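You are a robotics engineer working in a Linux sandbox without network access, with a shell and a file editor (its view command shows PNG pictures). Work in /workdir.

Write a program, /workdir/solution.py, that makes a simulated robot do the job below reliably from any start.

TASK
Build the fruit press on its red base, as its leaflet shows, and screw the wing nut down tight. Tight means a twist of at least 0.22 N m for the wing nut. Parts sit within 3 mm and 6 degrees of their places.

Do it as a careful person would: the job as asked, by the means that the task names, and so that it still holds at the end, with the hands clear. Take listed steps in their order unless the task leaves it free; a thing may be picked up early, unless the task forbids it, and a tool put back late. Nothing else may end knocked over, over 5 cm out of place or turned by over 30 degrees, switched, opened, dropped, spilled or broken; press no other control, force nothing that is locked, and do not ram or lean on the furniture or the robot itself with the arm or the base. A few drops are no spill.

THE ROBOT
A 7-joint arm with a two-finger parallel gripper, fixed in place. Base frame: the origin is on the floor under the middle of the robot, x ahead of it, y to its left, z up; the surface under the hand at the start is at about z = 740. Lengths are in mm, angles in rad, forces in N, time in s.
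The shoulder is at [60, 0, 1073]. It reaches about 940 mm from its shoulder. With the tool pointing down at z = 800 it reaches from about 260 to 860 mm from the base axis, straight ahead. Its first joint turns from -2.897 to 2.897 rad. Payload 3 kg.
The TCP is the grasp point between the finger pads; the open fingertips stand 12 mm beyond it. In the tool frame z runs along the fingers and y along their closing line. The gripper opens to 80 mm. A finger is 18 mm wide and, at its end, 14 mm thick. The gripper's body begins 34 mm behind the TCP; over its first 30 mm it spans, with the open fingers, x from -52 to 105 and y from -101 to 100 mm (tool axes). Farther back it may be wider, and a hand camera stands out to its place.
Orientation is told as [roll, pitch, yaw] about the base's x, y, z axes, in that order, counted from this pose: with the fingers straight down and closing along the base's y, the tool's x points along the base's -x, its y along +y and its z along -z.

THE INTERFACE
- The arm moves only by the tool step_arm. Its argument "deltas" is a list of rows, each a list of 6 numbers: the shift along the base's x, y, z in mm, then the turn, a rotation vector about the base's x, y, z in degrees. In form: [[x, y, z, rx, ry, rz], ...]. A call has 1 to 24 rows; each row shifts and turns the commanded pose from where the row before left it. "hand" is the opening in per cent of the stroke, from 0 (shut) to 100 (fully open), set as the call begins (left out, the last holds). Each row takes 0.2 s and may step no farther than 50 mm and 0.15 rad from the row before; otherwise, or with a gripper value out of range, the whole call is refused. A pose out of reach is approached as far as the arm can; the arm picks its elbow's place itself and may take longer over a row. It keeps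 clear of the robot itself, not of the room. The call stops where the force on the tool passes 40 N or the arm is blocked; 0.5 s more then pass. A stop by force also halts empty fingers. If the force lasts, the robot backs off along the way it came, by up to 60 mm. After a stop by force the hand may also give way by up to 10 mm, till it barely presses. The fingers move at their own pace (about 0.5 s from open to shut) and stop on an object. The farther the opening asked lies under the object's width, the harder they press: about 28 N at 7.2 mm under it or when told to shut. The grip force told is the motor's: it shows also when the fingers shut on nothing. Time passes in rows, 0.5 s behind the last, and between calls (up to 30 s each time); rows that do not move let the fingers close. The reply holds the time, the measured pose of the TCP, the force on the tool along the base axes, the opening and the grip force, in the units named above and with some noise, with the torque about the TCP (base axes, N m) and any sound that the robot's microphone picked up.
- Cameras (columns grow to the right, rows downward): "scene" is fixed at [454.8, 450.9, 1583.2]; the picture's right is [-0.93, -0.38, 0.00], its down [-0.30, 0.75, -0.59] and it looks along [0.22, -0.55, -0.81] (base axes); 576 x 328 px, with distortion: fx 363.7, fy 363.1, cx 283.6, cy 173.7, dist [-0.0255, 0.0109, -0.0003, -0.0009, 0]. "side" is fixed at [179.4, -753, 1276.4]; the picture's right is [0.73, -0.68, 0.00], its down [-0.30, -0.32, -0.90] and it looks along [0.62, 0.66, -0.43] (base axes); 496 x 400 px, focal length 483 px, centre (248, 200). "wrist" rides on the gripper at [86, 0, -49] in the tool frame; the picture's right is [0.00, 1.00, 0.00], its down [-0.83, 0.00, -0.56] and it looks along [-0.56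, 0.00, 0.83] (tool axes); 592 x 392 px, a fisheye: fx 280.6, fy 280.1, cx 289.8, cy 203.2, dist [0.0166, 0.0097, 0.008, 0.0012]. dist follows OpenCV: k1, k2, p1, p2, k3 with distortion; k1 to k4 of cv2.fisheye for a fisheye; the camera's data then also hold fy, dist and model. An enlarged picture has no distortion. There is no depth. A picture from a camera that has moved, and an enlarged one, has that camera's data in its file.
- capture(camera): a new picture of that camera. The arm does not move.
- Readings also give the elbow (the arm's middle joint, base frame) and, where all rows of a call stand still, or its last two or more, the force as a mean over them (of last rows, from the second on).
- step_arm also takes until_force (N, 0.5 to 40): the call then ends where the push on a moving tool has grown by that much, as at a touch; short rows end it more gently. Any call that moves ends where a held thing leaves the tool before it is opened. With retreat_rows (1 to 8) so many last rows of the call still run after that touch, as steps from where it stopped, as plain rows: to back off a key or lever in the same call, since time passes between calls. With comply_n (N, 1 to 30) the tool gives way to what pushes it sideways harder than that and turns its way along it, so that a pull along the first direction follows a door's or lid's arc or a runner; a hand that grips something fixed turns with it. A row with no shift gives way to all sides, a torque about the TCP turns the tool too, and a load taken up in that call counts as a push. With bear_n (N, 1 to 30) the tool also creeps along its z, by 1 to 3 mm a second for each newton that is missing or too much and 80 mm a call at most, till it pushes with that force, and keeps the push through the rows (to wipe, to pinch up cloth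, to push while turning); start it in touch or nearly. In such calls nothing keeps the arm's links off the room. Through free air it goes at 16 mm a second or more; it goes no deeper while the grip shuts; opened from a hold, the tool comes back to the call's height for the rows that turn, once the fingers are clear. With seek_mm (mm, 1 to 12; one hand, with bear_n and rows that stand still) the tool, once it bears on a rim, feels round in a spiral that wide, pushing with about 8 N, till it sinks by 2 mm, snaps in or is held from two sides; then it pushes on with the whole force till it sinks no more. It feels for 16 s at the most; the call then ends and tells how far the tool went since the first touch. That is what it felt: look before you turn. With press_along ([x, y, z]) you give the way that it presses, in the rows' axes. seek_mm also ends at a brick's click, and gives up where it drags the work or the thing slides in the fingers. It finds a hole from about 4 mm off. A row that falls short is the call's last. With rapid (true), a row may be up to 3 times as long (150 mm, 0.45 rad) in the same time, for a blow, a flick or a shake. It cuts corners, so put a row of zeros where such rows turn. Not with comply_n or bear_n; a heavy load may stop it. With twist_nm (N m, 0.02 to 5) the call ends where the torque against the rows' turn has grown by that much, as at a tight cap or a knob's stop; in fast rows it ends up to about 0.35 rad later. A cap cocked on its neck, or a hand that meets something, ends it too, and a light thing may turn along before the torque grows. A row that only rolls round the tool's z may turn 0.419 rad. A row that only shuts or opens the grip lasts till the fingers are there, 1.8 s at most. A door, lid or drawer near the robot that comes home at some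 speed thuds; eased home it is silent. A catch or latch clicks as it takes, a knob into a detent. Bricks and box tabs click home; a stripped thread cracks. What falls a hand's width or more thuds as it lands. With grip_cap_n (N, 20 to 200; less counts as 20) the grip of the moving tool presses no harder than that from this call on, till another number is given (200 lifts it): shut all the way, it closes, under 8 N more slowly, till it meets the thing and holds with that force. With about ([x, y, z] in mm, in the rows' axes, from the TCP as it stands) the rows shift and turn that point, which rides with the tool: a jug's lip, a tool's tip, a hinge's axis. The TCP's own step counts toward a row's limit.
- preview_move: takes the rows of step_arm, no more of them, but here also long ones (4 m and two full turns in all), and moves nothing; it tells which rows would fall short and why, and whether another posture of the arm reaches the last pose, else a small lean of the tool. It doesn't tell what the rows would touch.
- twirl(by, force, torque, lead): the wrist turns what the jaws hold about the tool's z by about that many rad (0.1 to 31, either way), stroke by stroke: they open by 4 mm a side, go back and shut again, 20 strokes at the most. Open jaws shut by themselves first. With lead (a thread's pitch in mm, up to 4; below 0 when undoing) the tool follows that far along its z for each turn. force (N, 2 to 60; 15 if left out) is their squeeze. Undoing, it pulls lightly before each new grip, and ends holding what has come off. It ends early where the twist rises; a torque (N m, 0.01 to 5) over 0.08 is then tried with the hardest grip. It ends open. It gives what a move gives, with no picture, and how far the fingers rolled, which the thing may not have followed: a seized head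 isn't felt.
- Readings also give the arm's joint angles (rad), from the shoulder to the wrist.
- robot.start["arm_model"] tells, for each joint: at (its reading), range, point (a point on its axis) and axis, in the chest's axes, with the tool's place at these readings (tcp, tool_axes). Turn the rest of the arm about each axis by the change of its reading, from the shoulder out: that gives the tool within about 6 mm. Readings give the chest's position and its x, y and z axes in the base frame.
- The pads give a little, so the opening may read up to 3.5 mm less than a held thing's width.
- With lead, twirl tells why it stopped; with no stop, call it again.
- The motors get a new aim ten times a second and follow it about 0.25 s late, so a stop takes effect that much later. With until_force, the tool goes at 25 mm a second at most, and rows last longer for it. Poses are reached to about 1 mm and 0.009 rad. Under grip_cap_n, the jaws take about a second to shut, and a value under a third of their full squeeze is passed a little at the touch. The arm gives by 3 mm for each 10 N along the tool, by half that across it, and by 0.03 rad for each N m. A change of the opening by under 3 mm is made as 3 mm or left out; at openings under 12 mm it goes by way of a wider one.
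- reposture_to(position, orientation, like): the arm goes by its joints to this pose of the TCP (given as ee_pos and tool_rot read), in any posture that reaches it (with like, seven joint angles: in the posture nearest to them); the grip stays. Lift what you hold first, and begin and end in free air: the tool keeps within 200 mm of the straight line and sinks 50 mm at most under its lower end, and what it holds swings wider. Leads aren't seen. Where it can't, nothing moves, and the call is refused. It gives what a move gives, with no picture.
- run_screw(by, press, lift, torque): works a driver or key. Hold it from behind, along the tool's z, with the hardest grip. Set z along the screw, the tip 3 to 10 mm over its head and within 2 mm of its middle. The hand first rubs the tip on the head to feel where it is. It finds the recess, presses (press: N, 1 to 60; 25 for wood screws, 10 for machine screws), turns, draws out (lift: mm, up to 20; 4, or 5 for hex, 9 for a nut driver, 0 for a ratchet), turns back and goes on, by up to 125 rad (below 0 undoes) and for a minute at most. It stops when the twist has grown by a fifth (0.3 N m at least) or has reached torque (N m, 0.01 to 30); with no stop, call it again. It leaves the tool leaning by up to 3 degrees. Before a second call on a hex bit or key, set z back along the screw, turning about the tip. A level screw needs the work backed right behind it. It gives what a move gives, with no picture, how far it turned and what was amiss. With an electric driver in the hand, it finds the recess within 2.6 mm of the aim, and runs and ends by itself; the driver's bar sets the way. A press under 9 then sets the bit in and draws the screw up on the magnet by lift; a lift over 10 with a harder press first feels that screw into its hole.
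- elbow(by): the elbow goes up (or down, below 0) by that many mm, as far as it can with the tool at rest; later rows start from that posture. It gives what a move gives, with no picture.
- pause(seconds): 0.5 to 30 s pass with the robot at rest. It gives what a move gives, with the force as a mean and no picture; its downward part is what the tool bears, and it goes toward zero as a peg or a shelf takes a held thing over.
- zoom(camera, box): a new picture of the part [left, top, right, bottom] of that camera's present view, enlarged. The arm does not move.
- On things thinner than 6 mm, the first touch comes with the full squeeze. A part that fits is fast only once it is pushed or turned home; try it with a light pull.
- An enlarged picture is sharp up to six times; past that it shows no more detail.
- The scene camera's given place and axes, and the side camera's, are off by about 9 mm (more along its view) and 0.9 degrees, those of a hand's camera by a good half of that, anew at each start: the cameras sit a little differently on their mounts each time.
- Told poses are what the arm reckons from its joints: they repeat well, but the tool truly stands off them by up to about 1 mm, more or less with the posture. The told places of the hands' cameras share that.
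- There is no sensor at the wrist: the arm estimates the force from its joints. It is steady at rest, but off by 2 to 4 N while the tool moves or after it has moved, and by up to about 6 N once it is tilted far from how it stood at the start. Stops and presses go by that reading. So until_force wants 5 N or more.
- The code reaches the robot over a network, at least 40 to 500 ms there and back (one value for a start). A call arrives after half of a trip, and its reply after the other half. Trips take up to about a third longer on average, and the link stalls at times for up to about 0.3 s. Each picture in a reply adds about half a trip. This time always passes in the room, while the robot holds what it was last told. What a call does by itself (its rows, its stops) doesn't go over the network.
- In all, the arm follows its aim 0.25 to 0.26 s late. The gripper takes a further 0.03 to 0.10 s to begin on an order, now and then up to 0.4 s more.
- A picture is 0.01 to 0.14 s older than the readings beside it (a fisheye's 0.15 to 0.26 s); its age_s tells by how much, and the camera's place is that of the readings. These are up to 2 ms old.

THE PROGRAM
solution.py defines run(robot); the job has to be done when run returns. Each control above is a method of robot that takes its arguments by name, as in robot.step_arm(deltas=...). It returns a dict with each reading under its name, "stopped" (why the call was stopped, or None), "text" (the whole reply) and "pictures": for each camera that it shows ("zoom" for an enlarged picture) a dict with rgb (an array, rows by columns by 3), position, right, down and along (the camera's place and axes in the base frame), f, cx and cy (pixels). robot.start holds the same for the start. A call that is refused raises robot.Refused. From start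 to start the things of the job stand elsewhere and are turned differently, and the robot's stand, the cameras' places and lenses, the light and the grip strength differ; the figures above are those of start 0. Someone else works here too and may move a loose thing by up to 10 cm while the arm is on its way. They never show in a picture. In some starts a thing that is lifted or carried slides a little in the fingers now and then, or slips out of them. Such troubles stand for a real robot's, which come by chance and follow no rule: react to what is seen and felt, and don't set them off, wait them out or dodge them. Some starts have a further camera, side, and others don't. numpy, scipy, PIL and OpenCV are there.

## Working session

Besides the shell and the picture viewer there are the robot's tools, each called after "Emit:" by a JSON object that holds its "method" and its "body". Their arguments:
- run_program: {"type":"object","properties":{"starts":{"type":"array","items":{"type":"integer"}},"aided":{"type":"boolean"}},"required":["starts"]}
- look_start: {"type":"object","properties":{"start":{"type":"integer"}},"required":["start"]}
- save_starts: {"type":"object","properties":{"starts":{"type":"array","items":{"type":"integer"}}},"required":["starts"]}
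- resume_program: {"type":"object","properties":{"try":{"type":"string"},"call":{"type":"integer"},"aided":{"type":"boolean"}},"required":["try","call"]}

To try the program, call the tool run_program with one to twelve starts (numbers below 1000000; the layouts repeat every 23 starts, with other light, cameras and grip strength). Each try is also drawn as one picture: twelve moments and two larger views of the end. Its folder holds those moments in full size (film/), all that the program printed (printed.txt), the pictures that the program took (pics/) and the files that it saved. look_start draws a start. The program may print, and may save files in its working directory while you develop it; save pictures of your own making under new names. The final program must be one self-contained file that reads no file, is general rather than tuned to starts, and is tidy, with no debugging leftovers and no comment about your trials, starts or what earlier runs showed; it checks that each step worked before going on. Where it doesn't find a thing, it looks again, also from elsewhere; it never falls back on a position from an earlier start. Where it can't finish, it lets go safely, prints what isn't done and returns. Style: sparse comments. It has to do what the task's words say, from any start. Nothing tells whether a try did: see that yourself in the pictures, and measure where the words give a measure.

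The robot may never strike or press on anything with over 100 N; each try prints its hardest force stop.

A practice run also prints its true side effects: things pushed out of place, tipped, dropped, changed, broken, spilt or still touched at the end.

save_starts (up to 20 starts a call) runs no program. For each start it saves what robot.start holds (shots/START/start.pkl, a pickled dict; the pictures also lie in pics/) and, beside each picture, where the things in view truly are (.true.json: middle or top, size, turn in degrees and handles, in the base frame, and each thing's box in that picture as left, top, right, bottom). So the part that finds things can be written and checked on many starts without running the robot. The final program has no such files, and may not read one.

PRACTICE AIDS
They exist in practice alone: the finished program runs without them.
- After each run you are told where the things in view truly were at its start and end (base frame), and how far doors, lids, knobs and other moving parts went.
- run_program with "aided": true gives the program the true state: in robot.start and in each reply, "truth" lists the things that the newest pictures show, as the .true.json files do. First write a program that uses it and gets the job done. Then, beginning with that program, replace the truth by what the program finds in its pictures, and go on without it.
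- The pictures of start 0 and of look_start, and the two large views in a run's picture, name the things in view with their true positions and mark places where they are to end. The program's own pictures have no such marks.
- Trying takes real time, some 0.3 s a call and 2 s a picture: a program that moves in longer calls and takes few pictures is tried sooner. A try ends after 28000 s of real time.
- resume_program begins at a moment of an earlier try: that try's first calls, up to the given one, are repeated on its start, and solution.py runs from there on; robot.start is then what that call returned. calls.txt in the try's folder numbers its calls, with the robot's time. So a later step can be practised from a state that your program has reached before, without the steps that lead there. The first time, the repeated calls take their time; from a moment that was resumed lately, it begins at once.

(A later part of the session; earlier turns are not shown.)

Emit:
{"method": "run_program", "body": {"starts": [19,42]}}

```text
start 19: the program ran to its end; ended at 1238 s after 827 calls; force stops 0; side effects: none; picture: runs/037_start19/film.png
truly, at the start (base frame, mm): oak stave middle [676.0, 163.0, 788.0], turned -170.0 degrees; oak stave middle [682.0, 126.0, 788.0], turned -170.0 degrees; oak stave middle [688.0, 88.0, 788.0], turned -170.0 degrees; oak stave middle [695.0, 51.0, 788.0], turned -170.0 degrees; oak stave middle [701.0, 13.0, 788.0], turned -170.0 degrees; oak stave middle [721.0, 171.0, 788.0], turned -170.0 degrees; oak stave middle [727.0, 133.0, 788.0], turned -170.0 degrees; oak stave middle [734.0, 96.0, 788.0], turned -170.0 degrees; oak stave middle [740.0, 58.0, 788.0], turned -170.0 degrees; oak stave middle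 [746.0, 21.0, 788.0], turned -170.0 degrees; strainer plate middle [755.0, -548.0, 748.0], turned 129.0 degrees; pressing plate middle [757.0, -62.0, 753.0], turned 88.0 degrees; pressing block middle [573.0, -250.0, 752.0], turned -4.0 degrees; pressing block middle [558.0, -396.0, 752.0], turned 41.0 degrees; thrust collar middle [706.0, -450.0, 744.0], turned -8.0 degrees; top hoop middle [553.0, 9.0, 746.0], turned -67.0 degrees
truly, at the end (base frame, mm): oak stave middle [674.0, -106.0, 812.0], turned 72.0 degrees; oak stave middle [622.0, -177.0, 812.0], turned -144.0 degrees; oak stave middle [697.0, -123.0, 812.0], turned -144.0 degrees; oak stave middle [646.0, -194.0, 812.0], turned -108.0 degrees; oak stave middle [614.0, -150.0, 812.0], turned 180.0 degrees; oak stave middle [706.0, -150.0, 812.0], turned 0.0 degrees; oak stave middle [674.0, -194.0, 812.0], turned -72.0 degrees; oak stave middle [623.0, -123.0, 812.0], turned 145.0 degrees; oak stave middle [697.0, -177.0, 812.0], turned -36.0 degrees; oak stave middle [646.0, -106.0, 812.0], turned 108.0 degrees; strainer plate middle [660.0, -150.0, 778.0], turned -20.0 degrees; pressing plate middle [661.0, -150.0, 799.0], turned -61.0 degrees; pressing block middle [661.0, -150.0, 824.0], turned -34.0 degrees; pressing block middle [660.0, -150.0, 848.0], turned 71.0 degrees; thrust collar middle [660.0, -150.0, 864.0], turned 7.0 degrees; top hoop middle [660.0, -151.0, 853.0], turned -82.0 degrees
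strainer: it is not where it was seen; trying again
The press is built and its wing nut is tight.

start 42: the program ran to its end; ended at 1372 s after 917 calls; force stops 0; side effects: none; picture: runs/037_start42/film.png
truly, at the start (base frame, mm): oak stave middle [676.0, 163.0, 788.0], turned -170.0 degrees; oak stave middle [682.0, 126.0, 788.0], turned -170.0 degrees; oak stave middle [688.0, 88.0, 788.0], turned -170.0 degrees; oak stave middle [695.0, 51.0, 788.0], turned -170.0 degrees; oak stave middle [701.0, 13.0, 788.0], turned -170.0 degrees; oak stave middle [721.0, 171.0, 788.0], turned -170.0 degrees; oak stave middle [727.0, 133.0, 788.0], turned -170.0 degrees; oak stave middle [734.0, 96.0, 788.0], turned -170.0 degrees; oak stave middle [740.0, 58.0, 788.0], turned -170.0 degrees; oak stave middle [746.0, 21.0, 788.0], turned -170.0 degrees; strainer plate middle [755.0, -548.0, 748.0], turned 129.0 degrees; pressing plate middle [757.0, -62.0, 753.0], turned 88.0 degrees; pressing block middle [573.0, -250.0, 752.0], turned -4.0 degrees; pressing block middle [558.0, -396.0, 752.0], turned 41.0 degrees; thrust collar middle [706.0, -450.0, 744.0], turned -8.0 degrees; top hoop middle [553.0, 9.0, 746.0], turned -67.0 degrees
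truly, at the end (base frame, mm): oak stave middle [674.0, -106.0, 812.0], turned 71.0 degrees; oak stave middle [623.0, -177.0, 812.0], turned -144.0 degrees; oak stave middle [697.0, -123.0, 812.0], turned -144.0 degrees; oak stave middle [646.0, -194.0, 812.0], turned -108.0 degrees; oak stave middle [614.0, -150.0, 812.0], turned -180.0 degrees; oak stave middle [706.0, -150.0, 812.0], turned 0.0 degrees; oak stave middle [675.0, -194.0, 812.0], turned -72.0 degrees; oak stave middle [623.0, -123.0, 812.0], turned 144.0 degrees; oak stave middle [697.0, -177.0, 812.0], turned -36.0 degrees; oak stave middle [646.0, -106.0, 812.0], turned 108.0 degrees; strainer plate middle [660.0, -150.0, 778.0], turned -65.0 degrees; pressing plate middle [661.0, -150.0, 799.0], turned -61.0 degrees; pressing block middle [661.0, -150.0, 824.0], turned -34.0 degrees; pressing block middle [660.0, -149.0, 848.0], turned -131.0 degrees; thrust collar middle [661.0, -150.0, 864.0], turned 4.0 degrees; top hoop middle [660.0, -150.0, 853.0], turned -82.0 degrees
stave 8: it slipped out of the fingers; trying again
stave 9: it slipped out of the fingers; trying again
pressing block 2: it slipped out of the fingers; trying again
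The press is built and its wing nut is tight.
```

```bash
cd /workdir && for s in 19 42; do echo == $s; grep -E "MISSED|!|rest|make room|push|found|set down|touched|preview|unwind|strainer" runs/037_start$s/log.txt | grep -v stock| cut -c1-260; done; grep -n " nut " runs/037_start19/log.txt | cut -c1-120
```

```text
== 19
[19 124] set down [ 470.07 -529.97  765.8 ] [-0.91  0.    0.  ] 0.0
[20 147] grip strainer 33.4 [ -5.     0.   -20.82] 0.8 [ 753.12 -544.63  760.74] [2.34 0.8  0.  ] 38 20.0
[21 169] last look strainer [5.97 2.91] 0.04 0.03
[21 169] MISSED strainer it is not where it was seen
[29 246] examined strainer [ 674.18 -555.25  747.92] [([673.6, -555.6, 748.1], 0.01, 0.84), ([673.6, -555.6, 748.1], 0.01, 0.83), ([673.6, -555.6, 748.2], 0.0, 0.83)]
[29 246] found strainer [ 673.51 -555.65  739.92] -1.0024277713539673 0.0 0.0 0.8399240749307355
[29 246] grip strainer 6.1 [  0.     0.   -20.12] 0.3 [ 673.51 -555.65  760.04] [2.4 0.3 0. ] 38 20.0
[30 274] last look strainer [-0.27  0.72] 0.81 0.81
[31 294] held strainer [-0.18  0.    0.57] -0.1 deg 0.80
[32 311] seat strainer 0.69
[34 332] touched 6.4 of 13.0 [0 0]
[38 383] touched 6.3 of 13.4 [0 0]
[45 472] touched 6.1 of 14.6 [0 0]
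[52 562] touched 4.6 of 8.0 [0 0]
[95 1188]   rest [0.02, -0.17, 0.72]
== 42
[19 122] set down [ 469.43 -530.2   766.3 ] [-0.91  0.    0.  ] 0.0
[20 144] grip strainer 31.3 [ -5.    -0.   -20.82] 0.8 [ 751.49 -545.88  761.19] [2.54 0.8  0.  ] 38 20.0
[21 167] last look strainer [-1.18  0.01] 0.73 0.64
[22 191] held strainer [0.28 0.   0.09] -0.6 deg 0.90
[23 212] seat strainer 0.75
[28 273] touched 4.9 of 14.4 [0 0]
[29 284] touched 6.3 of 14.3 [0 0]
[29 284] touched 5.2 of 14.3 [-0.05  1.6 ]
[29 284] touched 5.4 of 14.3 [-1.41  0.76]
[46 503]   ! 512.3 [676.  162.7 931. ] ['heard: thud', 'stopped in row 1: the held thing left the tool; the commanded pose is now the measured one']
[46 503] MISSED stave 8 it slipped out of the fingers
[54 561] found stave [676.23 162.07 746.48] -2.96957674802676 0.0 0.0 0.6910002895863102
[58 607]   ! 616.1 [ 728.3  131.  1008.6] ['heard: thud', 'stopped in row 2: the held thing left the tool; the commanded pose is now the measured one']
[58 607] MISSED stave 9 it slipped out of the fingers
[66 664] found stave [729.63  57.13 763.92] 2.0085969518393094 1.5601907209047918 3.0641623838335312 0.8331594493912823
[67 687] set down [ 470.34 -130.2   815.91] [-1.35 -0.98  0.  ] 0.0
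[83 924]   ! 934.4 [ 557.5 -395.7  931. ] ['heard: thud', 'stopped in row 3: the held thing left the tool; the commanded pose is now the measured one']
[83 924] MISSED pressing block 2 it slipped out of the fingers
[91 991] found pressing block [ 656.25 -330.15  740.38] 3.287759738125484 0.0 0.0 0.7693832506746598
[111 1322]   rest [-0.43, -0.36, 0.49]
[111 1322]   rest [0.05, 0.02, 0.71]
114:[81 940] grip wing nut 0.0 [  0.   0. -17.] 0.0 [521.96 178.98 756.92] [0.27 0.   0.  ] 41 20.0
115:[82 946] last look wing nut [0.64 0.71] 0.85 0.77
116:[83 963] held wing nut [ 0.38  0.   -0.09] 0.6 deg 0.77
118:[84 979] nut 140.05846151510272 -0.002618318391077734 0.72 0.6
119:[85 999] nut 137.99645056056812 0.03645111295594039 0.54 0.4
120:[86 1017] nut 137.8388181327784 0.030333466302397527 0.55 0.46
121:[87 1035] nut 136.49474191716655 -0.00856067660937998 0.57 0.46
122:[88 1053] nut 136.07872487878979 -0.0050344105130946115 0.5 0.42
123:[89 1071] nut 134.87029523057183 0.011440881815570458 0.51 0.39
124:[90 1088] nut 133.7052979649534 -0.009476357860748186 0.58 0.39
125:[91 1106] nut 133.26693813357116 0.017429456769662233 0.55 0.51
126:[92 1124] nut 132.6410399178326 0.003322243426069571 0.59 0.32
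127:[93 1142] nut 132.10737752406496 -0.014516991203241458 0.54 0.4
128:[94 1160] nut 130.553870414618 0.0031264532049830596 0.46 0.32
129:[95 1188] nut 129.41585649061378 0.029388289165052983 0.5 0.4
131:[96 1235] nut 129.27212398095685 0.6466556371667107 0.49 0.51
```

Emit:
{"method": "run_program", "body": {"starts": [23,24,25,26,27,28,29,30,31,32,33,34]}}

```text
start 23: the program ran to its end; ended at 922 s after 796 calls; force stops 0; side effects: none; picture: runs/038_start23/film.png
truly, at the start (base frame, mm): oak stave middle [815.0, 196.0, 788.0], turned 178.0 degrees; oak stave middle [813.0, 158.0, 788.0], turned 178.0 degrees; oak stave middle [812.0, 120.0, 788.0], turned 178.0 degrees; oak stave middle [810.0, 82.0, 788.0], turned 178.0 degrees; oak stave middle [809.0, 44.0, 788.0], turned 178.0 degrees; oak stave middle [861.0, 194.0, 788.0], turned 178.0 degrees; oak stave middle [859.0, 156.0, 788.0], turned 178.0 degrees; oak stave middle [858.0, 118.0, 788.0], turned 178.0 degrees; oak stave middle [856.0, 80.0, 788.0], turned 178.0 degrees; oak stave middle [855.0, 42.0, 788.0], turned 178.0 degrees; strainer plate middle [650.0, -193.0, 748.0], turned 86.0 degrees; pressing plate middle [857.0, -177.0, 753.0], turned 155.0 degrees; pressing block middle [656.0, -312.0, 752.0], turned 166.0 degrees; pressing block middle [689.0, -455.0, 752.0], turned -137.0 degrees; thrust collar middle [796.0, -443.0, 744.0], turned -31.0 degrees; top hoop middle [622.0, -3.0, 746.0], turned 141.0 degrees
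truly, at the end (base frame, mm): oak stave middle [774.0, -144.0, 812.0], turned -72.0 degrees; oak stave middle [723.0, -127.0, 812.0], turned -144.0 degrees; oak stave middle [797.0, -72.0, 812.0], turned -144.0 degrees; oak stave middle [746.0, -143.0, 812.0], turned -108.0 degrees; oak stave middle [714.0, -100.0, 812.0], turned -180.0 degrees; oak stave middle [806.0, -100.0, 812.0], turned 180.0 degrees; oak stave middle [774.0, -56.0, 812.0], turned 72.0 degrees; oak stave middle [723.0, -73.0, 812.0], turned 144.0 degrees; oak stave middle [797.0, -127.0, 812.0], turned -36.0 degrees; oak stave middle [745.0, -56.0, 812.0], turned 108.0 degrees; strainer plate middle [760.0, -99.0, 778.0], turned 69.0 degrees; pressing plate middle [761.0, -99.0, 799.0], turned 132.0 degrees; pressing block middle [760.0, -99.0, 824.0], turned -173.0 degrees; pressing block middle [760.0, -100.0, 848.0], turned -115.0 degrees; thrust collar middle [760.0, -101.0, 864.0], turned 118.0 degrees; top hoop middle [759.0, -100.0, 853.0], turned 133.0 degrees
stave 10: it does not go into its place; trying again
The press is built and its wing nut is tight.

start 24: the program ran to its end; ended at 1068 s after 754 calls; force stops 0; side effects: none; picture: runs/038_start24/film.png
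truly, at the start (base frame, mm): oak stave middle [688.0, 187.0, 788.0], turned 145.0 degrees; oak stave middle [666.0, 156.0, 788.0], turned 145.0 degrees; oak stave middle [644.0, 125.0, 788.0], turned 145.0 degrees; oak stave middle [622.0, 94.0, 788.0], turned 145.0 degrees; oak stave middle [600.0, 63.0, 788.0], turned 145.0 degrees; oak stave middle [726.0, 160.0, 788.0], turned 145.0 degrees; oak stave middle [704.0, 129.0, 788.0], turned 145.0 degrees; oak stave middle [682.0, 98.0, 788.0], turned 145.0 degrees; oak stave middle [660.0, 67.0, 788.0], turned 145.0 degrees; oak stave middle [638.0, 36.0, 788.0], turned 145.0 degrees; strainer plate middle [379.0, -283.0, 748.0], turned -81.0 degrees; pressing plate middle [558.0, -308.0, 753.0], turned -76.0 degrees; pressing block middle [655.0, -456.0, 752.0], turned -127.0 degrees; pressing block middle [717.0, -210.0, 752.0], turned -154.0 degrees; thrust collar middle [519.0, -472.0, 744.0], turned -103.0 degrees; top hoop middle [407.0, -99.0, 746.0], turned 172.0 degrees
truly, at the end (base frame, mm): oak stave middle [656.0, -150.0, 812.0], turned 0.0 degrees; oak stave middle [624.0, -194.0, 812.0], turned -72.0 degrees; oak stave middle [573.0, -123.0, 812.0], turned 144.0 degrees; oak stave middle [647.0, -177.0, 812.0], turned -36.0 degrees; oak stave middle [596.0, -106.0, 812.0], turned 108.0 degrees; oak stave middle [624.0, -106.0, 812.0], turned 72.0 degrees; oak stave middle [573.0, -177.0, 812.0], turned -144.0 degrees; oak stave middle [647.0, -122.0, 812.0], turned -144.0 degrees; oak stave middle [596.0, -193.0, 812.0], turned -108.0 degrees; oak stave middle [564.0, -150.0, 812.0], turned -180.0 degrees; strainer plate middle [611.0, -150.0, 778.0], turned -61.0 degrees; pressing plate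 middle [610.0, -150.0, 799.0], turned -61.0 degrees; pressing block middle [611.0, -150.0, 848.0], turned -95.0 degrees; pressing block middle [611.0, -150.0, 824.0], turned 176.0 degrees; thrust collar middle [611.0, -149.0, 864.0], turned -74.0 degrees; top hoop middle [610.0, -150.0, 853.0], turned 171.0 degrees
The press is built and its wing nut is tight.

start 25: the program ran to its end; ended at 848 s after 725 calls; force stops 0; side effects: none; picture: runs/038_start25/film.png
truly, at the start (base frame, mm): oak stave middle [769.0, 215.0, 788.0], turned 171.0 degrees; oak stave middle [764.0, 178.0, 788.0], turned 171.0 degrees; oak stave middle [758.0, 140.0, 788.0], turned 171.0 degrees; oak stave middle [752.0, 103.0, 788.0], turned 171.0 degrees; oak stave middle [746.0, 65.0, 788.0], turned 171.0 degrees; oak stave middle [815.0, 208.0, 788.0], turned 171.0 degrees; oak stave middle [809.0, 171.0, 788.0], turned 171.0 degrees; oak stave middle [803.0, 133.0, 788.0], turned 171.0 degrees; oak stave middle [798.0, 96.0, 788.0], turned 171.0 degrees; oak stave middle [792.0, 58.0, 788.0], turned 171.0 degrees; strainer plate middle [599.0, -480.0, 748.0], turned -137.0 degrees; pressing plate middle [814.0, -367.0, 753.0], turned 135.0 degrees; pressing block middle [669.0, -273.0, 752.0], turned 72.0 degrees; pressing block middle [634.0, -380.0, 752.0], turned -107.0 degrees; thrust collar middle [580.0, -130.0, 744.0], turned -160.0 degrees; top hoop middle [587.0, -10.0, 746.0], turned -174.0 degrees
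truly, at the end (base frame, mm): oak stave middle [724.0, -56.0, 812.0], turned 73.0 degrees; oak stave middle [673.0, -127.0, 812.0], turned -144.0 degrees; oak stave middle [747.0, -73.0, 812.0], turned -144.0 degrees; oak stave middle [696.0, -144.0, 812.0], turned -108.0 degrees; oak stave middle [664.0, -100.0, 812.0], turned 180.0 degrees; oak stave middle [756.0, -100.0, 812.0], turned -1.0 degrees; oak stave middle [724.0, -144.0, 812.0], turned -72.0 degrees; oak stave middle [673.0, -73.0, 812.0], turned 142.0 degrees; oak stave middle [747.0, -126.0, 812.0], turned -36.0 degrees; oak stave middle [696.0, -56.0, 812.0], turned 108.0 degrees; strainer plate middle [710.0, -99.0, 778.0], turned -101.0 degrees; pressing plate middle [710.0, -100.0, 799.0], turned -23.0 degrees; pressing block middle [710.0, -100.0, 848.0], turned 108.0 degrees; pressing block middle [710.0, -100.0, 824.0], turned -86.0 degrees; thrust collar middle [710.0, -100.0, 864.0], turned -170.0 degrees; top hoop middle [709.0, -100.0, 853.0], turned 177.0 degrees
The press is built and its wing nut is tight.

start 26: the program ran to its end; ended at 895 s after 703 calls; force stops 0; side effects: none; picture: runs/038_start26/film.png
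truly, at the start (base frame, mm): oak stave middle [733.0, 221.0, 788.0], turned 159.0 degrees; oak stave middle [719.0, 185.0, 788.0], turned 159.0 degrees; oak stave middle [706.0, 150.0, 788.0], turned 159.0 degrees; oak stave middle [692.0, 114.0, 788.0], turned 159.0 degrees; oak stave middle [678.0, 79.0, 788.0], turned 159.0 degrees; oak stave middle [776.0, 204.0, 788.0], turned 159.0 degrees; oak stave middle [762.0, 169.0, 788.0], turned 159.0 degrees; oak stave middle [749.0, 133.0, 788.0], turned 159.0 degrees; oak stave middle [735.0, 98.0, 788.0], turned 159.0 degrees; oak stave middle [721.0, 62.0, 788.0], turned 159.0 degrees; strainer plate middle [572.0, -150.0, 748.0], turned -153.0 degrees; pressing plate middle [569.0, -324.0, 753.0], turned -99.0 degrees; pressing block middle [809.0, -204.0, 752.0], turned -65.0 degrees; pressing block middle [782.0, -304.0, 752.0], turned -103.0 degrees; thrust collar middle [797.0, -415.0, 744.0], turned -9.0 degrees; top hoop middle [531.0, -6.0, 746.0], turned -42.0 degrees
truly, at the end (base frame, mm): oak stave middle [756.0, -100.0, 812.0], turned 1.0 degrees; oak stave middle [724.0, -143.0, 813.0], turned -72.0 degrees; oak stave middle [673.0, -73.0, 812.0], turned 143.0 degrees; oak stave middle [747.0, -127.0, 812.0], turned -36.0 degrees; oak stave middle [696.0, -56.0, 813.0], turned 108.0 degrees; oak stave middle [724.0, -56.0, 813.0], turned 72.0 degrees; oak stave middle [673.0, -127.0, 813.0], turned -144.0 degrees; oak stave middle [747.0, -73.0, 812.0], turned -144.0 degrees; oak stave middle [696.0, -143.0, 813.0], turned -108.0 degrees; oak stave middle [664.0, -100.0, 812.0], turned 180.0 degrees; strainer plate middle [710.0, -99.0, 778.0], turned -139.0 degrees; pressing plate middle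 [710.0, -99.0, 799.0], turned -77.0 degrees; pressing block middle [710.0, -100.0, 848.0], turned -75.0 degrees; pressing block middle [710.0, -99.0, 824.0], turned -83.0 degrees; thrust collar middle [710.0, -100.0, 864.0], turned -138.0 degrees; top hoop middle [710.0, -101.0, 853.0], turned -54.0 degrees
The press is built and its wing nut is tight.

start 27: the program ran to its end; ended at 890 s after 712 calls; force stops 0; side effects: none; picture: runs/038_start27/film.png
truly, at the start (base frame, mm): oak stave middle [687.0, 435.0, 788.0], turned -177.0 degrees; oak stave middle [689.0, 397.0, 788.0], turned -177.0 degrees; oak stave middle [690.0, 359.0, 788.0], turned -177.0 degrees; oak stave middle [692.0, 321.0, 788.0], turned -177.0 degrees; oak stave middle [694.0, 283.0, 788.0], turned -177.0 degrees; oak stave middle [733.0, 437.0, 788.0], turned -177.0 degrees; oak stave middle [735.0, 399.0, 788.0], turned -177.0 degrees; oak stave middle [736.0, 361.0, 788.0], turned -177.0 degrees; oak stave middle [738.0, 323.0, 788.0], turned -177.0 degrees; oak stave middle [740.0, 285.0, 788.0], turned -177.0 degrees; strainer plate middle [429.0, 19.0, 748.0], turned 54.0 degrees; pressing plate middle [660.0, -179.0, 753.0], turned 98.0 degrees; pressing block middle [686.0, 1.0, 752.0], turned -123.0 degrees; pressing block middle [526.0, -153.0, 752.0], turned 58.0 degrees; thrust collar middle [527.0, 55.0, 744.0], turned 62.0 degrees; top hoop middle [446.0, 274.0, 746.0], turned -31.0 degrees
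truly, at the end (base frame, mm): oak stave middle [624.0, 107.0, 812.0], turned -73.0 degrees; oak stave middle [573.0, 178.0, 812.0], turned 144.0 degrees; oak stave middle [647.0, 177.0, 813.0], turned 36.0 degrees; oak stave middle [596.0, 193.0, 813.0], turned 108.0 degrees; oak stave middle [564.0, 150.0, 813.0], turned -180.0 degrees; oak stave middle [624.0, 194.0, 812.0], turned -108.0 degrees; oak stave middle [656.0, 150.0, 812.0], turned 0.0 degrees; oak stave middle [573.0, 123.0, 812.0], turned -144.0 degrees; oak stave middle [647.0, 123.0, 812.0], turned -36.0 degrees; oak stave middle [596.0, 107.0, 812.0], turned -108.0 degrees; strainer plate middle [610.0, 151.0, 778.0], turned 61.0 degrees; pressing plate middle [609.0, 150.0, 799.0], turned 125.0 degrees; pressing block middle [610.0, 150.0, 848.0], turned -93.0 degrees; pressing block middle [611.0, 150.0, 824.0], turned 88.0 degrees; thrust collar middle [610.0, 150.0, 864.0], turned 47.0 degrees; top hoop middle [609.0, 150.0, 854.0], turned -46.0 degrees
The press is built and its wing nut is tight.

start 28: the program ran to its end; ended at 1096 s after 731 calls; force stops 0; side effects: none; picture: runs/038_start28/film.png
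truly, at the start (base frame, mm): oak stave middle [681.0, 442.0, 788.0], turned -171.0 degrees; oak stave middle [686.0, 404.0, 788.0], turned -171.0 degrees; oak stave middle [692.0, 367.0, 788.0], turned -171.0 degrees; oak stave middle [698.0, 329.0, 788.0], turned -171.0 degrees; oak stave middle [704.0, 292.0, 788.0], turned -171.0 degrees; oak stave middle [726.0, 449.0, 788.0], turned -171.0 degrees; oak stave middle [732.0, 412.0, 788.0], turned -171.0 degrees; oak stave middle [738.0, 374.0, 788.0], turned -171.0 degrees; oak stave middle [744.0, 336.0, 788.0], turned -171.0 degrees; oak stave middle [750.0, 299.0, 788.0], turned -171.0 degrees; strainer plate middle [482.0, -118.0, 748.0], turned -5.0 degrees; pressing plate middle [714.0, 149.0, 753.0], turned 101.0 degrees; pressing block middle [557.0, 99.0, 752.0], turned 91.0 degrees; pressing block middle [519.0, 315.0, 752.0], turned 156.0 degrees; thrust collar middle [484.0, 41.0, 744.0], turned 168.0 degrees; top hoop middle [456.0, 596.0, 746.0], turned 149.0 degrees
truly, at the end (base frame, mm): oak stave middle [596.0, 208.0, 813.0], turned -108.0 degrees; oak stave middle [564.0, 250.0, 812.0], turned -180.0 degrees; oak stave middle [624.0, 207.0, 813.0], turned -72.0 degrees; oak stave middle [573.0, 277.0, 812.0], turned 144.0 degrees; oak stave middle [573.0, 223.0, 813.0], turned 36.0 degrees; oak stave middle [648.0, 277.0, 813.0], turned 36.0 degrees; oak stave middle [647.0, 223.0, 812.0], turned -36.0 degrees; oak stave middle [595.0, 294.0, 813.0], turned 108.0 degrees; oak stave middle [624.0, 294.0, 813.0], turned -108.0 degrees; oak stave middle [656.0, 250.0, 812.0], turned 0.0 degrees; strainer plate middle [610.0, 251.0, 778.0], turned 26.0 degrees; pressing plate middle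 [610.0, 250.0, 799.0], turned 123.0 degrees; pressing block middle [610.0, 250.0, 824.0], turned 86.0 degrees; pressing block middle [610.0, 250.0, 848.0], turned -149.0 degrees; thrust collar middle [610.0, 251.0, 864.0], turned -169.0 degrees; top hoop middle [610.0, 252.0, 854.0], turned 113.0 degrees
pressing plate: it is not where it was seen; trying again
The press is built and its wing nut is tight.

start 29: the program ran to its end; ended at 1540 s after 937 calls; force stops 0; side effects: none; picture: runs/038_start29/film.png
truly, at the start (base frame, mm): oak stave middle [599.0, 305.0, 788.0], turned -150.0 degrees; oak stave middle [618.0, 272.0, 788.0], turned -150.0 degrees; oak stave middle [637.0, 239.0, 788.0], turned -150.0 degrees; oak stave middle [657.0, 206.0, 788.0], turned -150.0 degrees; oak stave middle [676.0, 173.0, 788.0], turned -150.0 degrees; oak stave middle [639.0, 328.0, 788.0], turned -150.0 degrees; oak stave middle [658.0, 295.0, 788.0], turned -150.0 degrees; oak stave middle [677.0, 262.0, 788.0], turned -150.0 degrees; oak stave middle [696.0, 229.0, 788.0], turned -150.0 degrees; oak stave middle [715.0, 197.0, 788.0], turned -150.0 degrees; strainer plate middle [428.0, 29.0, 748.0], turned -92.0 degrees; pressing plate middle [659.0, -129.0, 753.0], turned 47.0 degrees; pressing block middle [534.0, -35.0, 752.0], turned 42.0 degrees; pressing block middle [613.0, -241.0, 752.0], turned 140.0 degrees; thrust collar middle [747.0, -121.0, 744.0], turned 155.0 degrees; top hoop middle [443.0, 152.0, 746.0], turned 169.0 degrees
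truly, at the end (base frame, mm): oak stave middle [573.0, 77.0, 812.0], turned 144.0 degrees; oak stave middle [573.0, 23.0, 812.0], turned -144.0 degrees; oak stave middle [647.0, 23.0, 812.0], turned -36.0 degrees; oak stave middle [596.0, 6.0, 812.0], turned -108.0 degrees; oak stave middle [564.0, 50.0, 812.0], turned 180.0 degrees; oak stave middle [624.0, 94.0, 812.0], turned 72.0 degrees; oak stave middle [656.0, 50.0, 812.0], turned 0.0 degrees; oak stave middle [624.0, 6.0, 812.0], turned -72.0 degrees; oak stave middle [647.0, 77.0, 812.0], turned -144.0 degrees; oak stave middle [596.0, 94.0, 812.0], turned 108.0 degrees; strainer plate middle [610.0, 50.0, 778.0], turned -95.0 degrees; pressing plate middle [610.0, 50.0, 799.0], turned 67.0 degrees; pressing block middle [610.0, 50.0, 848.0], turned 1.0 degrees; pressing block middle [611.0, 49.0, 824.0], turned 174.0 degrees; thrust collar middle [611.0, 50.0, 864.0], turned 171.0 degrees; top hoop middle [610.0, 49.0, 853.0], turned 158.0 degrees
stave 10: it slipped out of the fingers; trying again
stave 10: it is not where it was seen; trying again
thrust collar: it slipped out of the fingers; trying again
The press is built and its wing nut is tight.

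start 30: the program ran to its end; ended at 1067 s after 798 calls; force stops 0; side effects: none; picture: runs/038_start30/film.png
truly, at the start (base frame, mm): oak stave middle [729.0, 268.0, 788.0], turned -179.0 degrees; oak stave middle [730.0, 230.0, 788.0], turned -179.0 degrees; oak stave middle [731.0, 192.0, 788.0], turned -179.0 degrees; oak stave middle [731.0, 154.0, 788.0], turned -179.0 degrees; oak stave middle [732.0, 116.0, 788.0], turned -179.0 degrees; oak stave middle [775.0, 269.0, 788.0], turned -179.0 degrees; oak stave middle [776.0, 231.0, 788.0], turned -179.0 degrees; oak stave middle [777.0, 193.0, 788.0], turned -179.0 degrees; oak stave middle [777.0, 155.0, 788.0], turned -179.0 degrees; oak stave middle [778.0, 117.0, 788.0], turned -179.0 degrees; strainer plate middle [576.0, -303.0, 748.0], turned -55.0 degrees; pressing plate middle [707.0, -316.0, 753.0], turned 21.0 degrees; pressing block middle [633.0, -153.0, 752.0], turned 49.0 degrees; pressing block middle [752.0, -173.0, 752.0], turned 75.0 degrees; thrust collar middle [489.0, -173.0, 744.0], turned -112.0 degrees; top hoop middle [491.0, -18.0, 746.0], turned -156.0 degrees
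truly, at the end (base frame, mm): oak stave middle [674.0, -44.0, 812.0], turned -72.0 degrees; oak stave middle [623.0, -27.0, 812.0], turned -144.0 degrees; oak stave middle [697.0, 27.0, 812.0], turned -144.0 degrees; oak stave middle [646.0, -44.0, 812.0], turned -107.0 degrees; oak stave middle [614.0, 0.0, 812.0], turned 179.0 degrees; oak stave middle [674.0, 44.0, 812.0], turned 72.0 degrees; oak stave middle [706.0, 0.0, 812.0], turned -1.0 degrees; oak stave middle [623.0, 27.0, 812.0], turned 144.0 degrees; oak stave middle [697.0, -27.0, 812.0], turned -36.0 degrees; oak stave middle [646.0, 43.0, 812.0], turned 108.0 degrees; strainer plate middle [660.0, -1.0, 778.0], turned -35.0 degrees; pressing plate middle [660.0, 0.0, 799.0], turned 51.0 degrees; pressing block middle [660.0, 0.0, 848.0], turned -16.0 degrees; pressing block middle [661.0, -1.0, 824.0], turned 90.0 degrees; thrust collar middle [661.0, 0.0, 864.0], turned -98.0 degrees; top hoop middle [659.0, -1.0, 854.0], turned -156.0 degrees
pressing block 1: it is not where it was seen; trying again
The press is built and its wing nut is tight.

start 31: the program ran to its end; ended at 1213 s after 906 calls; force stops 0; side effects: none; picture: runs/038_start31/film.png
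truly, at the start (base frame, mm): oak stave middle [700.0, 243.0, 788.0], turned 180.0 degrees; oak stave middle [700.0, 205.0, 788.0], turned 180.0 degrees; oak stave middle [699.0, 167.0, 788.0], turned 180.0 degrees; oak stave middle [699.0, 129.0, 788.0], turned 180.0 degrees; oak stave middle [699.0, 91.0, 788.0], turned 180.0 degrees; oak stave middle [746.0, 243.0, 788.0], turned 180.0 degrees; oak stave middle [746.0, 205.0, 788.0], turned 180.0 degrees; oak stave middle [745.0, 167.0, 788.0], turned 180.0 degrees; oak stave middle [745.0, 129.0, 788.0], turned 180.0 degrees; oak stave middle [745.0, 91.0, 788.0], turned 180.0 degrees; strainer plate middle [561.0, -457.0, 748.0], turned 20.0 degrees; pressing plate middle [579.0, -221.0, 753.0], turned 59.0 degrees; pressing block middle [753.0, -266.0, 752.0], turned -124.0 degrees; pressing block middle [401.0, -173.0, 752.0], turned 102.0 degrees; thrust collar middle [663.0, -387.0, 744.0], turned -103.0 degrees; top hoop middle [471.0, 20.0, 746.0], turned 103.0 degrees
truly, at the end (base frame, mm): oak stave middle [674.0, -57.0, 813.0], turned 72.0 degrees; oak stave middle [623.0, -127.0, 812.0], turned -144.0 degrees; oak stave middle [697.0, -73.0, 812.0], turned -144.0 degrees; oak stave middle [646.0, -144.0, 812.0], turned -108.0 degrees; oak stave middle [614.0, -100.0, 812.0], turned -180.0 degrees; oak stave middle [706.0, -100.0, 812.0], turned 179.0 degrees; oak stave middle [674.0, -144.0, 812.0], turned -72.0 degrees; oak stave middle [623.0, -73.0, 812.0], turned 145.0 degrees; oak stave middle [697.0, -127.0, 812.0], turned -36.0 degrees; oak stave middle [646.0, -57.0, 813.0], turned 108.0 degrees; strainer plate middle [660.0, -100.0, 778.0], turned 54.0 degrees; pressing plate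 middle [660.0, -100.0, 799.0], turned 34.0 degrees; pressing block middle [661.0, -100.0, 848.0], turned -114.0 degrees; pressing block middle [660.0, -101.0, 824.0], turned 123.0 degrees; thrust collar middle [661.0, -100.0, 864.0], turned -83.0 degrees; top hoop middle [660.0, -100.0, 854.0], turned 94.0 degrees
strainer: it is not where it was seen; trying again
stave 10: it slipped out of the fingers; trying again
stave 10: it slipped out of the fingers; trying again
stave 10: the hand did not get where it was sent; trying again
The press is built and its wing nut is tight.

start 32: the program ran to its end; ended at 967 s after 780 calls; force stops 0; side effects: none; picture: runs/038_start32/film.png
truly, at the start (base frame, mm): oak stave middle [687.0, 279.0, 788.0], turned -160.0 degrees; oak stave middle [700.0, 243.0, 788.0], turned -160.0 degrees; oak stave middle [713.0, 208.0, 788.0], turned -160.0 degrees; oak stave middle [726.0, 172.0, 788.0], turned -160.0 degrees; oak stave middle [739.0, 136.0, 788.0], turned -160.0 degrees; oak stave middle [730.0, 295.0, 788.0], turned -160.0 degrees; oak stave middle [743.0, 259.0, 788.0], turned -160.0 degrees; oak stave middle [756.0, 223.0, 788.0], turned -160.0 degrees; oak stave middle [769.0, 187.0, 788.0], turned -160.0 degrees; oak stave middle [782.0, 152.0, 788.0], turned -160.0 degrees; strainer plate middle [499.0, -78.0, 748.0], turned -53.0 degrees; pressing plate middle [707.0, -175.0, 753.0], turned 39.0 degrees; pressing block middle [394.0, -144.0, 752.0], turned 179.0 degrees; pressing block middle [687.0, -398.0, 752.0], turned -104.0 degrees; thrust collar middle [766.0, -35.0, 744.0], turned 36.0 degrees; top hoop middle [527.0, 209.0, 746.0], turned -78.0 degrees
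truly, at the end (base frame, mm): oak stave middle [675.0, -93.0, 812.0], turned -72.0 degrees; oak stave middle [623.0, -77.0, 812.0], turned -145.0 degrees; oak stave middle [697.0, -23.0, 812.0], turned -144.0 degrees; oak stave middle [646.0, -6.0, 812.0], turned 108.0 degrees; oak stave middle [614.0, -50.0, 812.0], turned -180.0 degrees; oak stave middle [674.0, -6.0, 812.0], turned 72.0 degrees; oak stave middle [706.0, -50.0, 812.0], turned 0.0 degrees; oak stave middle [623.0, -23.0, 812.0], turned 144.0 degrees; oak stave middle [698.0, -77.0, 813.0], turned -37.0 degrees; oak stave middle [646.0, -93.0, 812.0], turned -108.0 degrees; strainer plate middle [660.0, -50.0, 778.0], turned -47.0 degrees; pressing plate middle [660.0, -49.0, 799.0], turned 63.0 degrees; pressing block middle [660.0, -50.0, 824.0], turned -162.0 degrees; pressing block middle [660.0, -50.0, 848.0], turned -80.0 degrees; thrust collar middle [660.0, -50.0, 864.0], turned 45.0 degrees; top hoop middle [660.0, -50.0, 854.0], turned -112.0 degrees
pressing block 2: it slipped out of the fingers; trying again
The press is built and its wing nut is tight.

start 33: the program ran to its end; ended at 898 s after 782 calls; force stops 0; side effects: none; picture: runs/038_start33/film.png
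truly, at the start (base frame, mm): oak stave middle [680.0, 311.0, 788.0], turned 148.0 degrees; oak stave middle [660.0, 279.0, 788.0], turned 148.0 degrees; oak stave middle [641.0, 246.0, 788.0], turned 148.0 degrees; oak stave middle [621.0, 214.0, 788.0], turned 148.0 degrees; oak stave middle [601.0, 181.0, 788.0], turned 148.0 degrees; oak stave middle [720.0, 287.0, 788.0], turned 148.0 degrees; oak stave middle [700.0, 254.0, 788.0], turned 148.0 degrees; oak stave middle [680.0, 222.0, 788.0], turned 148.0 degrees; oak stave middle [660.0, 190.0, 788.0], turned 148.0 degrees; oak stave middle [640.0, 157.0, 788.0], turned 148.0 degrees; strainer plate middle [598.0, -198.0, 748.0], turned -139.0 degrees; pressing plate middle [438.0, 36.0, 753.0], turned 61.0 degrees; pressing block middle [719.0, 78.0, 752.0], turned -109.0 degrees; pressing block middle [709.0, -238.0, 752.0], turned -22.0 degrees; thrust collar middle [755.0, -71.0, 744.0], turned -91.0 degrees; top hoop middle [496.0, 198.0, 746.0], turned 3.0 degrees
truly, at the end (base frame, mm): oak stave middle [624.0, 94.0, 812.0], turned 72.0 degrees; oak stave middle [656.0, 50.0, 812.0], turned 0.0 degrees; oak stave middle [573.0, 23.0, 812.0], turned -144.0 degrees; oak stave middle [647.0, 23.0, 812.0], turned -36.0 degrees; oak stave middle [564.0, 50.0, 812.0], turned -180.0 degrees; oak stave middle [624.0, 7.0, 813.0], turned -72.0 degrees; oak stave middle [573.0, 77.0, 812.0], turned 144.0 degrees; oak stave middle [647.0, 77.0, 812.0], turned -144.0 degrees; oak stave middle [596.0, 94.0, 812.0], turned 108.0 degrees; oak stave middle [596.0, 7.0, 813.0], turned -108.0 degrees; strainer plate middle [610.0, 50.0, 778.0], turned -108.0 degrees; pressing plate middle [610.0, 50.0, 799.0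], turned 61.0 degrees; pressing block middle [611.0, 50.0, 848.0], turned -88.0 degrees; pressing block middle [611.0, 50.0, 824.0], turned -1.0 degrees; thrust collar middle [610.0, 50.0, 864.0], turned -86.0 degrees; top hoop middle [609.0, 51.0, 854.0], turned -23.0 degrees
The press is built and its wing nut is tight.

start 34: the program ran to its end; ended at 1219 s after 949 calls; force stops 0; side effects: none; picture: runs/038_start34/film.png
truly, at the start (base frame, mm): oak stave middle [693.0, 359.0, 788.0], turned -176.0 degrees; oak stave middle [696.0, 321.0, 788.0], turned -176.0 degrees; oak stave middle [698.0, 283.0, 788.0], turned -176.0 degrees; oak stave middle [701.0, 246.0, 788.0], turned -176.0 degrees; oak stave middle [703.0, 208.0, 788.0], turned -176.0 degrees; oak stave middle [739.0, 362.0, 788.0], turned -176.0 degrees; oak stave middle [741.0, 324.0, 788.0], turned -176.0 degrees; oak stave middle [744.0, 287.0, 788.0], turned -176.0 degrees; oak stave middle [747.0, 249.0, 788.0], turned -176.0 degrees; oak stave middle [749.0, 211.0, 788.0], turned -176.0 degrees; strainer plate middle [400.0, 168.0, 748.0], turned 131.0 degrees; pressing plate middle [644.0, -326.0, 753.0], turned -52.0 degrees; pressing block middle [456.0, -37.0, 752.0], turned 133.0 degrees; pressing block middle [515.0, -137.0, 752.0], turned 158.0 degrees; thrust collar middle [706.0, -126.0, 744.0], turned -63.0 degrees; top hoop middle [488.0, 341.0, 746.0], turned -120.0 degrees
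truly, at the end (base frame, mm): oak stave middle [624.0, 6.0, 812.0], turned -72.0 degrees; oak stave middle [573.0, 77.0, 812.0], turned 144.0 degrees; oak stave middle [647.0, 77.0, 812.0], turned -144.0 degrees; oak stave middle [596.0, 94.0, 812.0], turned 108.0 degrees; oak stave middle [564.0, 50.0, 812.0], turned -180.0 degrees; oak stave middle [624.0, 94.0, 812.0], turned 71.0 degrees; oak stave middle [656.0, 50.0, 812.0], turned 0.0 degrees; oak stave middle [573.0, 23.0, 812.0], turned -143.0 degrees; oak stave middle [647.0, 23.0, 812.0], turned -36.0 degrees; oak stave middle [596.0, 6.0, 812.0], turned -108.0 degrees; strainer plate middle [610.0, 50.0, 778.0], turned 115.0 degrees; pressing plate middle [610.0, 50.0, 799.0], turned -16.0 degrees; pressing block middle [610.0, 50.0, 824.0], turned 134.0 degrees; pressing block middle [610.0, 51.0, 848.0], turned -168.0 degrees; thrust collar middle [611.0, 50.0, 864.0], turned -43.0 degrees; top hoop middle [611.0, 50.0, 853.0], turned -159.0 degrees
pressing block 1: it slipped out of the fingers; trying again
pressing block 1: it is not where it was seen; trying again
pressing block 1: it slipped out of the fingers; trying again
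pressing block 1: it slipped out of the fingers; trying again
The press is built and its wing nut is tight.
```

```bash
cd /workdir && for s in 23 29 31 34; do echo == $s; grep -E -A0 "MISSED|!|make room|push|found|set down|preview|unwind|examined|drawn" runs/038_start$s/log.txt | grep -v stock| cut -c1-230; done; grep -B22 -A8 "MISSED" runs/038_start23/log.txt | cut -c1-160
```

```text
== 23
[19 100] set down [ 795.15 -319.73  766.6 ] [-0.41 -0.2   0.  ] 0.0
--
[54 465] MISSED stave 10 it does not go into its place
[54 465] set down [ 570.05 -199.93  825.14] [-0.37  0.2   0.  ] 0.0
== 29
[50 566]   ! 578.6 [ 633.9  242.4 1009. ] ['heard: thud', 'stopped in row 7: the held thing left the tool; the commanded pose is now the measured one']
[50 566] MISSED stave 10 it slipped out of the fingers
[58 635] examined stave [541.36 253.61 746.3 ] [([541.4, 253.4, 744.9], 1.56, 0.84), ([541.3, 253.3, 744.8], 1.56, 0.82), ([540.9, 254.0, 747.2], 1.56, 0.67)]
[58 635] found stave [578.49 232.68 744.26] 2.632632069767754 1.5568255657533612 -3.103927138483002 0.840016289908614
--
[59 646] preview would fall short: row 16, 17, 18, 19, 20, 21 (row 16: joint 6 at its end (1 is at the shoulder); short by 6.0 mm and 0.035 rad; no clear posture reaches the last pose from here; it does with the tool turned by [-0
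[59 646] preview would fall short: row 21 (row 21: joint 5 at its end (1 is at the shoulder); short by 7.0 mm and 0.0 rad; no clear posture reaches the last pose from here; it does with the tool turned by [-0.105, -0.105, -0.209] 
[59 646] set down [419.96 349.73 815.92] [ 0.25 -0.96  0.  ] 0.0
--
[59 646] unwind [2.386, -1.292, -1.59, 2.688, -2.414, 1.503, 1.841]
--
[61 708] MISSED stave 10 it is not where it was seen
[69 759] examined stave [396.97 344.17 745.48] [([396.4, 343.9, 745.6], 1.55, 0.9), ([396.3, 343.9, 745.6], 1.55, 0.9), ([389.0, 342.0, 745.7], 1.57, 0.7)]
[69 759] found stave [437.62 354.32 744.89] -2.894078109974596 1.5545536291570226 3.098799567107292 0.9024574598829885
--
[70 770] preview would fall short: row 21 (row 21: joint 5 at its end (1 is at the shoulder); short by 30.0 mm and 0.0 rad; no clear posture reaches the last pose from here; it does with the tool turned by [-0.105, -0.105, -0.209]
[70 770] preview would fall short: row 21 (row 21: joint 5 at its end (1 is at the shoulder); short by 22.0 mm and 0.0 rad; no clear posture reaches the last pose from here; it does with the tool turned by [-0.105, -0.105, -0.209]
[70 770] set down [419.96 349.73 815.94] [ 0.25 -0.99  0.  ] 0.0
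--
[70 770] unwind [2.382, -1.304, -1.606, 2.7, -2.468, 1.518, 1.843]
--
[86 1046] MISSED thrust collar it slipped out of the fingers
[94 1131] examined thrust collar [ 746.68 -120.92  744.77] [([747.7, -121.2, 744.2], 0.0, 0.75), ([747.6, -121.2, 744.2], 0.0, 0.74), ([747.7, -121.2, 744.2], 0.0, 0.74)]
[94 1131] found thrust collar [ 747.69 -121.19  740.27] -0.3043146341406513 0.0 0.0 0.7468099010551806
== 31
[19 110] MISSED strainer it is not where it was seen
[27 158] examined strainer [ 463.14 -463.53  747.28] [([462.5, -463.7, 747.7], 0.01, 0.84), ([462.4, -463.7, 747.5], 0.01, 0.84), ([462.5, -463.7, 747.6], 0.01, 0.84)]
[27 158] found strainer [ 462.42 -463.64  739.28] 5.447061394900681 0.0 0.0 0.8425028863276819
--
[60 534]   ! 544.8 [ 726.    69.8 1009. ] ['heard: thud', 'stopped in row 12: the held thing left the tool; the commanded pose is now the measured on']
[60 534] MISSED stave 10 it slipped out of the fingers
[68 594] examined stave [730.7   89.24 801.96] [([729.3, 89.3, 802.4], 0.01, 0.81), ([729.3, 89.3, 801.7], 0.0, 0.8), ([729.4, 89.3, 801.7], 0.0, 0.78)]
[68 594] found stave [729.33  89.53 759.88] 1.389374510744993 0.0 0.0 0.814283418750624
--
[69 601] MISSED stave 10 it slipped out of the fingers
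[72 624] unwind [1.925, 0.168, -1.812, 2.253, 0.236, 0.728, -0.161]
--
[77 664] examined stave [721.51  35.94 757.8 ] [([720.8, 35.3, 755.4], 1.33, 0.87), ([720.5, 35.3, 755.2], 1.33, 0.87), ([719.4, 29.1, 753.9], 1.3, 0.68)]
[77 664] found stave [714.17  -5.44 745.12] 1.4099128567934753 1.3272334996039015 -3.0837989567339883 0.873981478127746
--
[78 676] set down [ 470.25 -360.4   804.93] [-0.72 -0.88  0.  ] 0.0
[78 676] MISSED stave 10 the hand did not get where it was sent
[78 676] preview would fall short: row 19, 20, 21 (row 19: joint 6 at its end (1 is at the shoulder); short by 37.0 mm and 0.0 rad; another posture of the arm reaches the last pose)
[78 676] set down [ 470.25 -360.4   804.93] [-1.24 -0.88  0.  ] 0.0
--
[78 676] unwind [-2.463, -0.81, 1.765, 2.585, -0.421, -0.346, 1.354]
== 34
[19 96] drawn out [-4.91  2.17]
[19 96] set down [ 470.17 -289.84  757.3 ] [-0.62 -0.1   0.  ] 0.0
--
[62 531] MISSED pressing block 1 it slipped out of the fingers
[67 585] unwind [1.892, -0.429, -1.916, 2.279, -0.429, 1.115, 0.332]
--
[70 600] examined pressing block [457.77 -18.55 751.75] [([457.5, -18.7, 752.2], 0.0, 0.76), ([457.5, -18.7, 752.2], 0.0, 0.76), ([457.5, -18.7, 752.2], 0.0, 0.75)]
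[70 600] found pressing block [457.53 -18.68 739.75] 1.4787021132979257 0.0 0.0 0.7577491252293642
--
[71 620] MISSED pressing block 1 it is not where it was seen
[78 678] unwind [1.065, 0.297, -1.433, 2.555, 0.691, 0.419, -0.49]
--
[79 689] examined pressing block [ 523.68 -228.28  751.75] [([521.2, -229.5, 752.2], 0.0, 0.78), ([521.2, -229.5, 752.3], 0.0, 0.78), ([521.2, -229.3, 752.2], 0.02, 0.73)]
[79 689] found pressing block [ 521.22 -229.46  739.75] -0.23765882866436927 0.0 0.0 0.7796636433696917
--
[80 709]   ! 715.4 [457.8 -18.8 930.7] ['heard: thud', 'stopped in row 3: the held thing left the tool; the commanded pose is now the measured one']
[80 709] MISSED pressing block 1 it slipped out of the fingers
[88 773] examined pressing block [471.61  39.57 751.75] [([471.0, 37.9, 752.1], 0.0, 0.76), ([471.0, 37.9, 752.1], 0.0, 0.76), ([471.0, 37.9, 752.1], 0.0, 0.75)]
[88 773] found pressing block [470.97  37.88 739.75] 1.1727118245200263 0.0 0.0 0.758379033385834
--
[89 796]   ! 804.9 [570.5 -75.7 943.4] ['heard: thud', 'stopped in row 4: the held thing left the tool; the commanded pose is now the measured one']
[89 796] MISSED pressing block 1 it slipped out of the fingers
[89 796] unwind [1.763, -0.264, -1.906, 2.313, -0.361, 0.77, 0.047]
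--
[97 876] examined pressing block [ 547.48 -139.1   751.75] [([545.9, -142.0, 752.3], 0.0, 0.76), ([546.0, -142.0, 752.4], 0.06, 0.57), ([544.8, -141.2, 752.3], 0.13, 0.5)]
[97 876] found pressing block [ 545.91 -142.03  739.75] -4.093878491736885 0.0 0.0 0.7553035914268338
[41 325] release [724.  -73.8 868.9] 5.3 of 7.5
[42 335] seat stave 0.91
[42 335] stave [813.35 157.64 744.73] [-0.04  0.    0.  ] pocket 3.77 0.63
[43 340] last look [-0.05 -0.08  0.  ] 1.0
[44 352] held stave [0.25 0.   0.5 ] 0.1 deg 0.84
[44 352] release [ 722.9 -127.7  866.9] 4.1 of 4.3
[45 363] seat stave 0.88
[45 363] stave [814.9  195.61 744.73] [-0.04  0.    0.  ] pocket 5.03 1.89
[46 372] last look [ 0.5  -0.12  0.  ] 1.0
[47 385] held stave [-1.13  0.    0.67] 0.3 deg 0.81
[47 385] release [ 774.1 -142.1  867.1] 2.6 of 3.0
[48 395] seat stave 0.71
[48 395] stave [859.32 155.77 744.73] [-0.04 -0.2   0.  ] pocket 1.26 -1.88
[49 404] last look [0.81 0.03 0.  ] 1.0
[50 419] held stave [0.12 0.   0.33] -0.5 deg 0.82
[50 419] touched 4.9 of 8.2 [0 0]
[51 428] held stave [ 0.12  0.   -0.01] -0.0 deg 0.82
[51 428] release [773.9 -56.2 868.5] 2.2 of 4.2
[52 438] seat stave 0.71
[52 438] stave [860.86 193.74 744.73] [3.1 0.2 0. ] pocket 0.0 3.14
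[53 453] last look [ 0.1  -0.44  0.  ] 0.79
[54 465] held stave [0.13 0.   0.56] -0.0 deg 0.90
[54 465] MISSED stave 10 it does not go into its place
[54 465] set down [ 570.05 -199.93  825.14] [-0.37  0.2   0.  ] 0.0
[55 483] held stave [ 0.39  0.   -0.24] -0.0 deg 0.97
[55 483] down at 0.8195321152862789 [ 571.3  -200.56  738.63]
[55 483] stave [ 571.3  -200.56  739.03] [-0.37  0.    0.  ] pocket 0.0 3.14
[56 493] last look [-0.47  1.08  0.  ] 0.94
[57 510] held stave [-0.04  0.    0.16] 0.3 deg 0.94
[57 510] release [805.5 -99.4 867. ] 3.7 of 4.0
[58 520] seat stave 0.74
```

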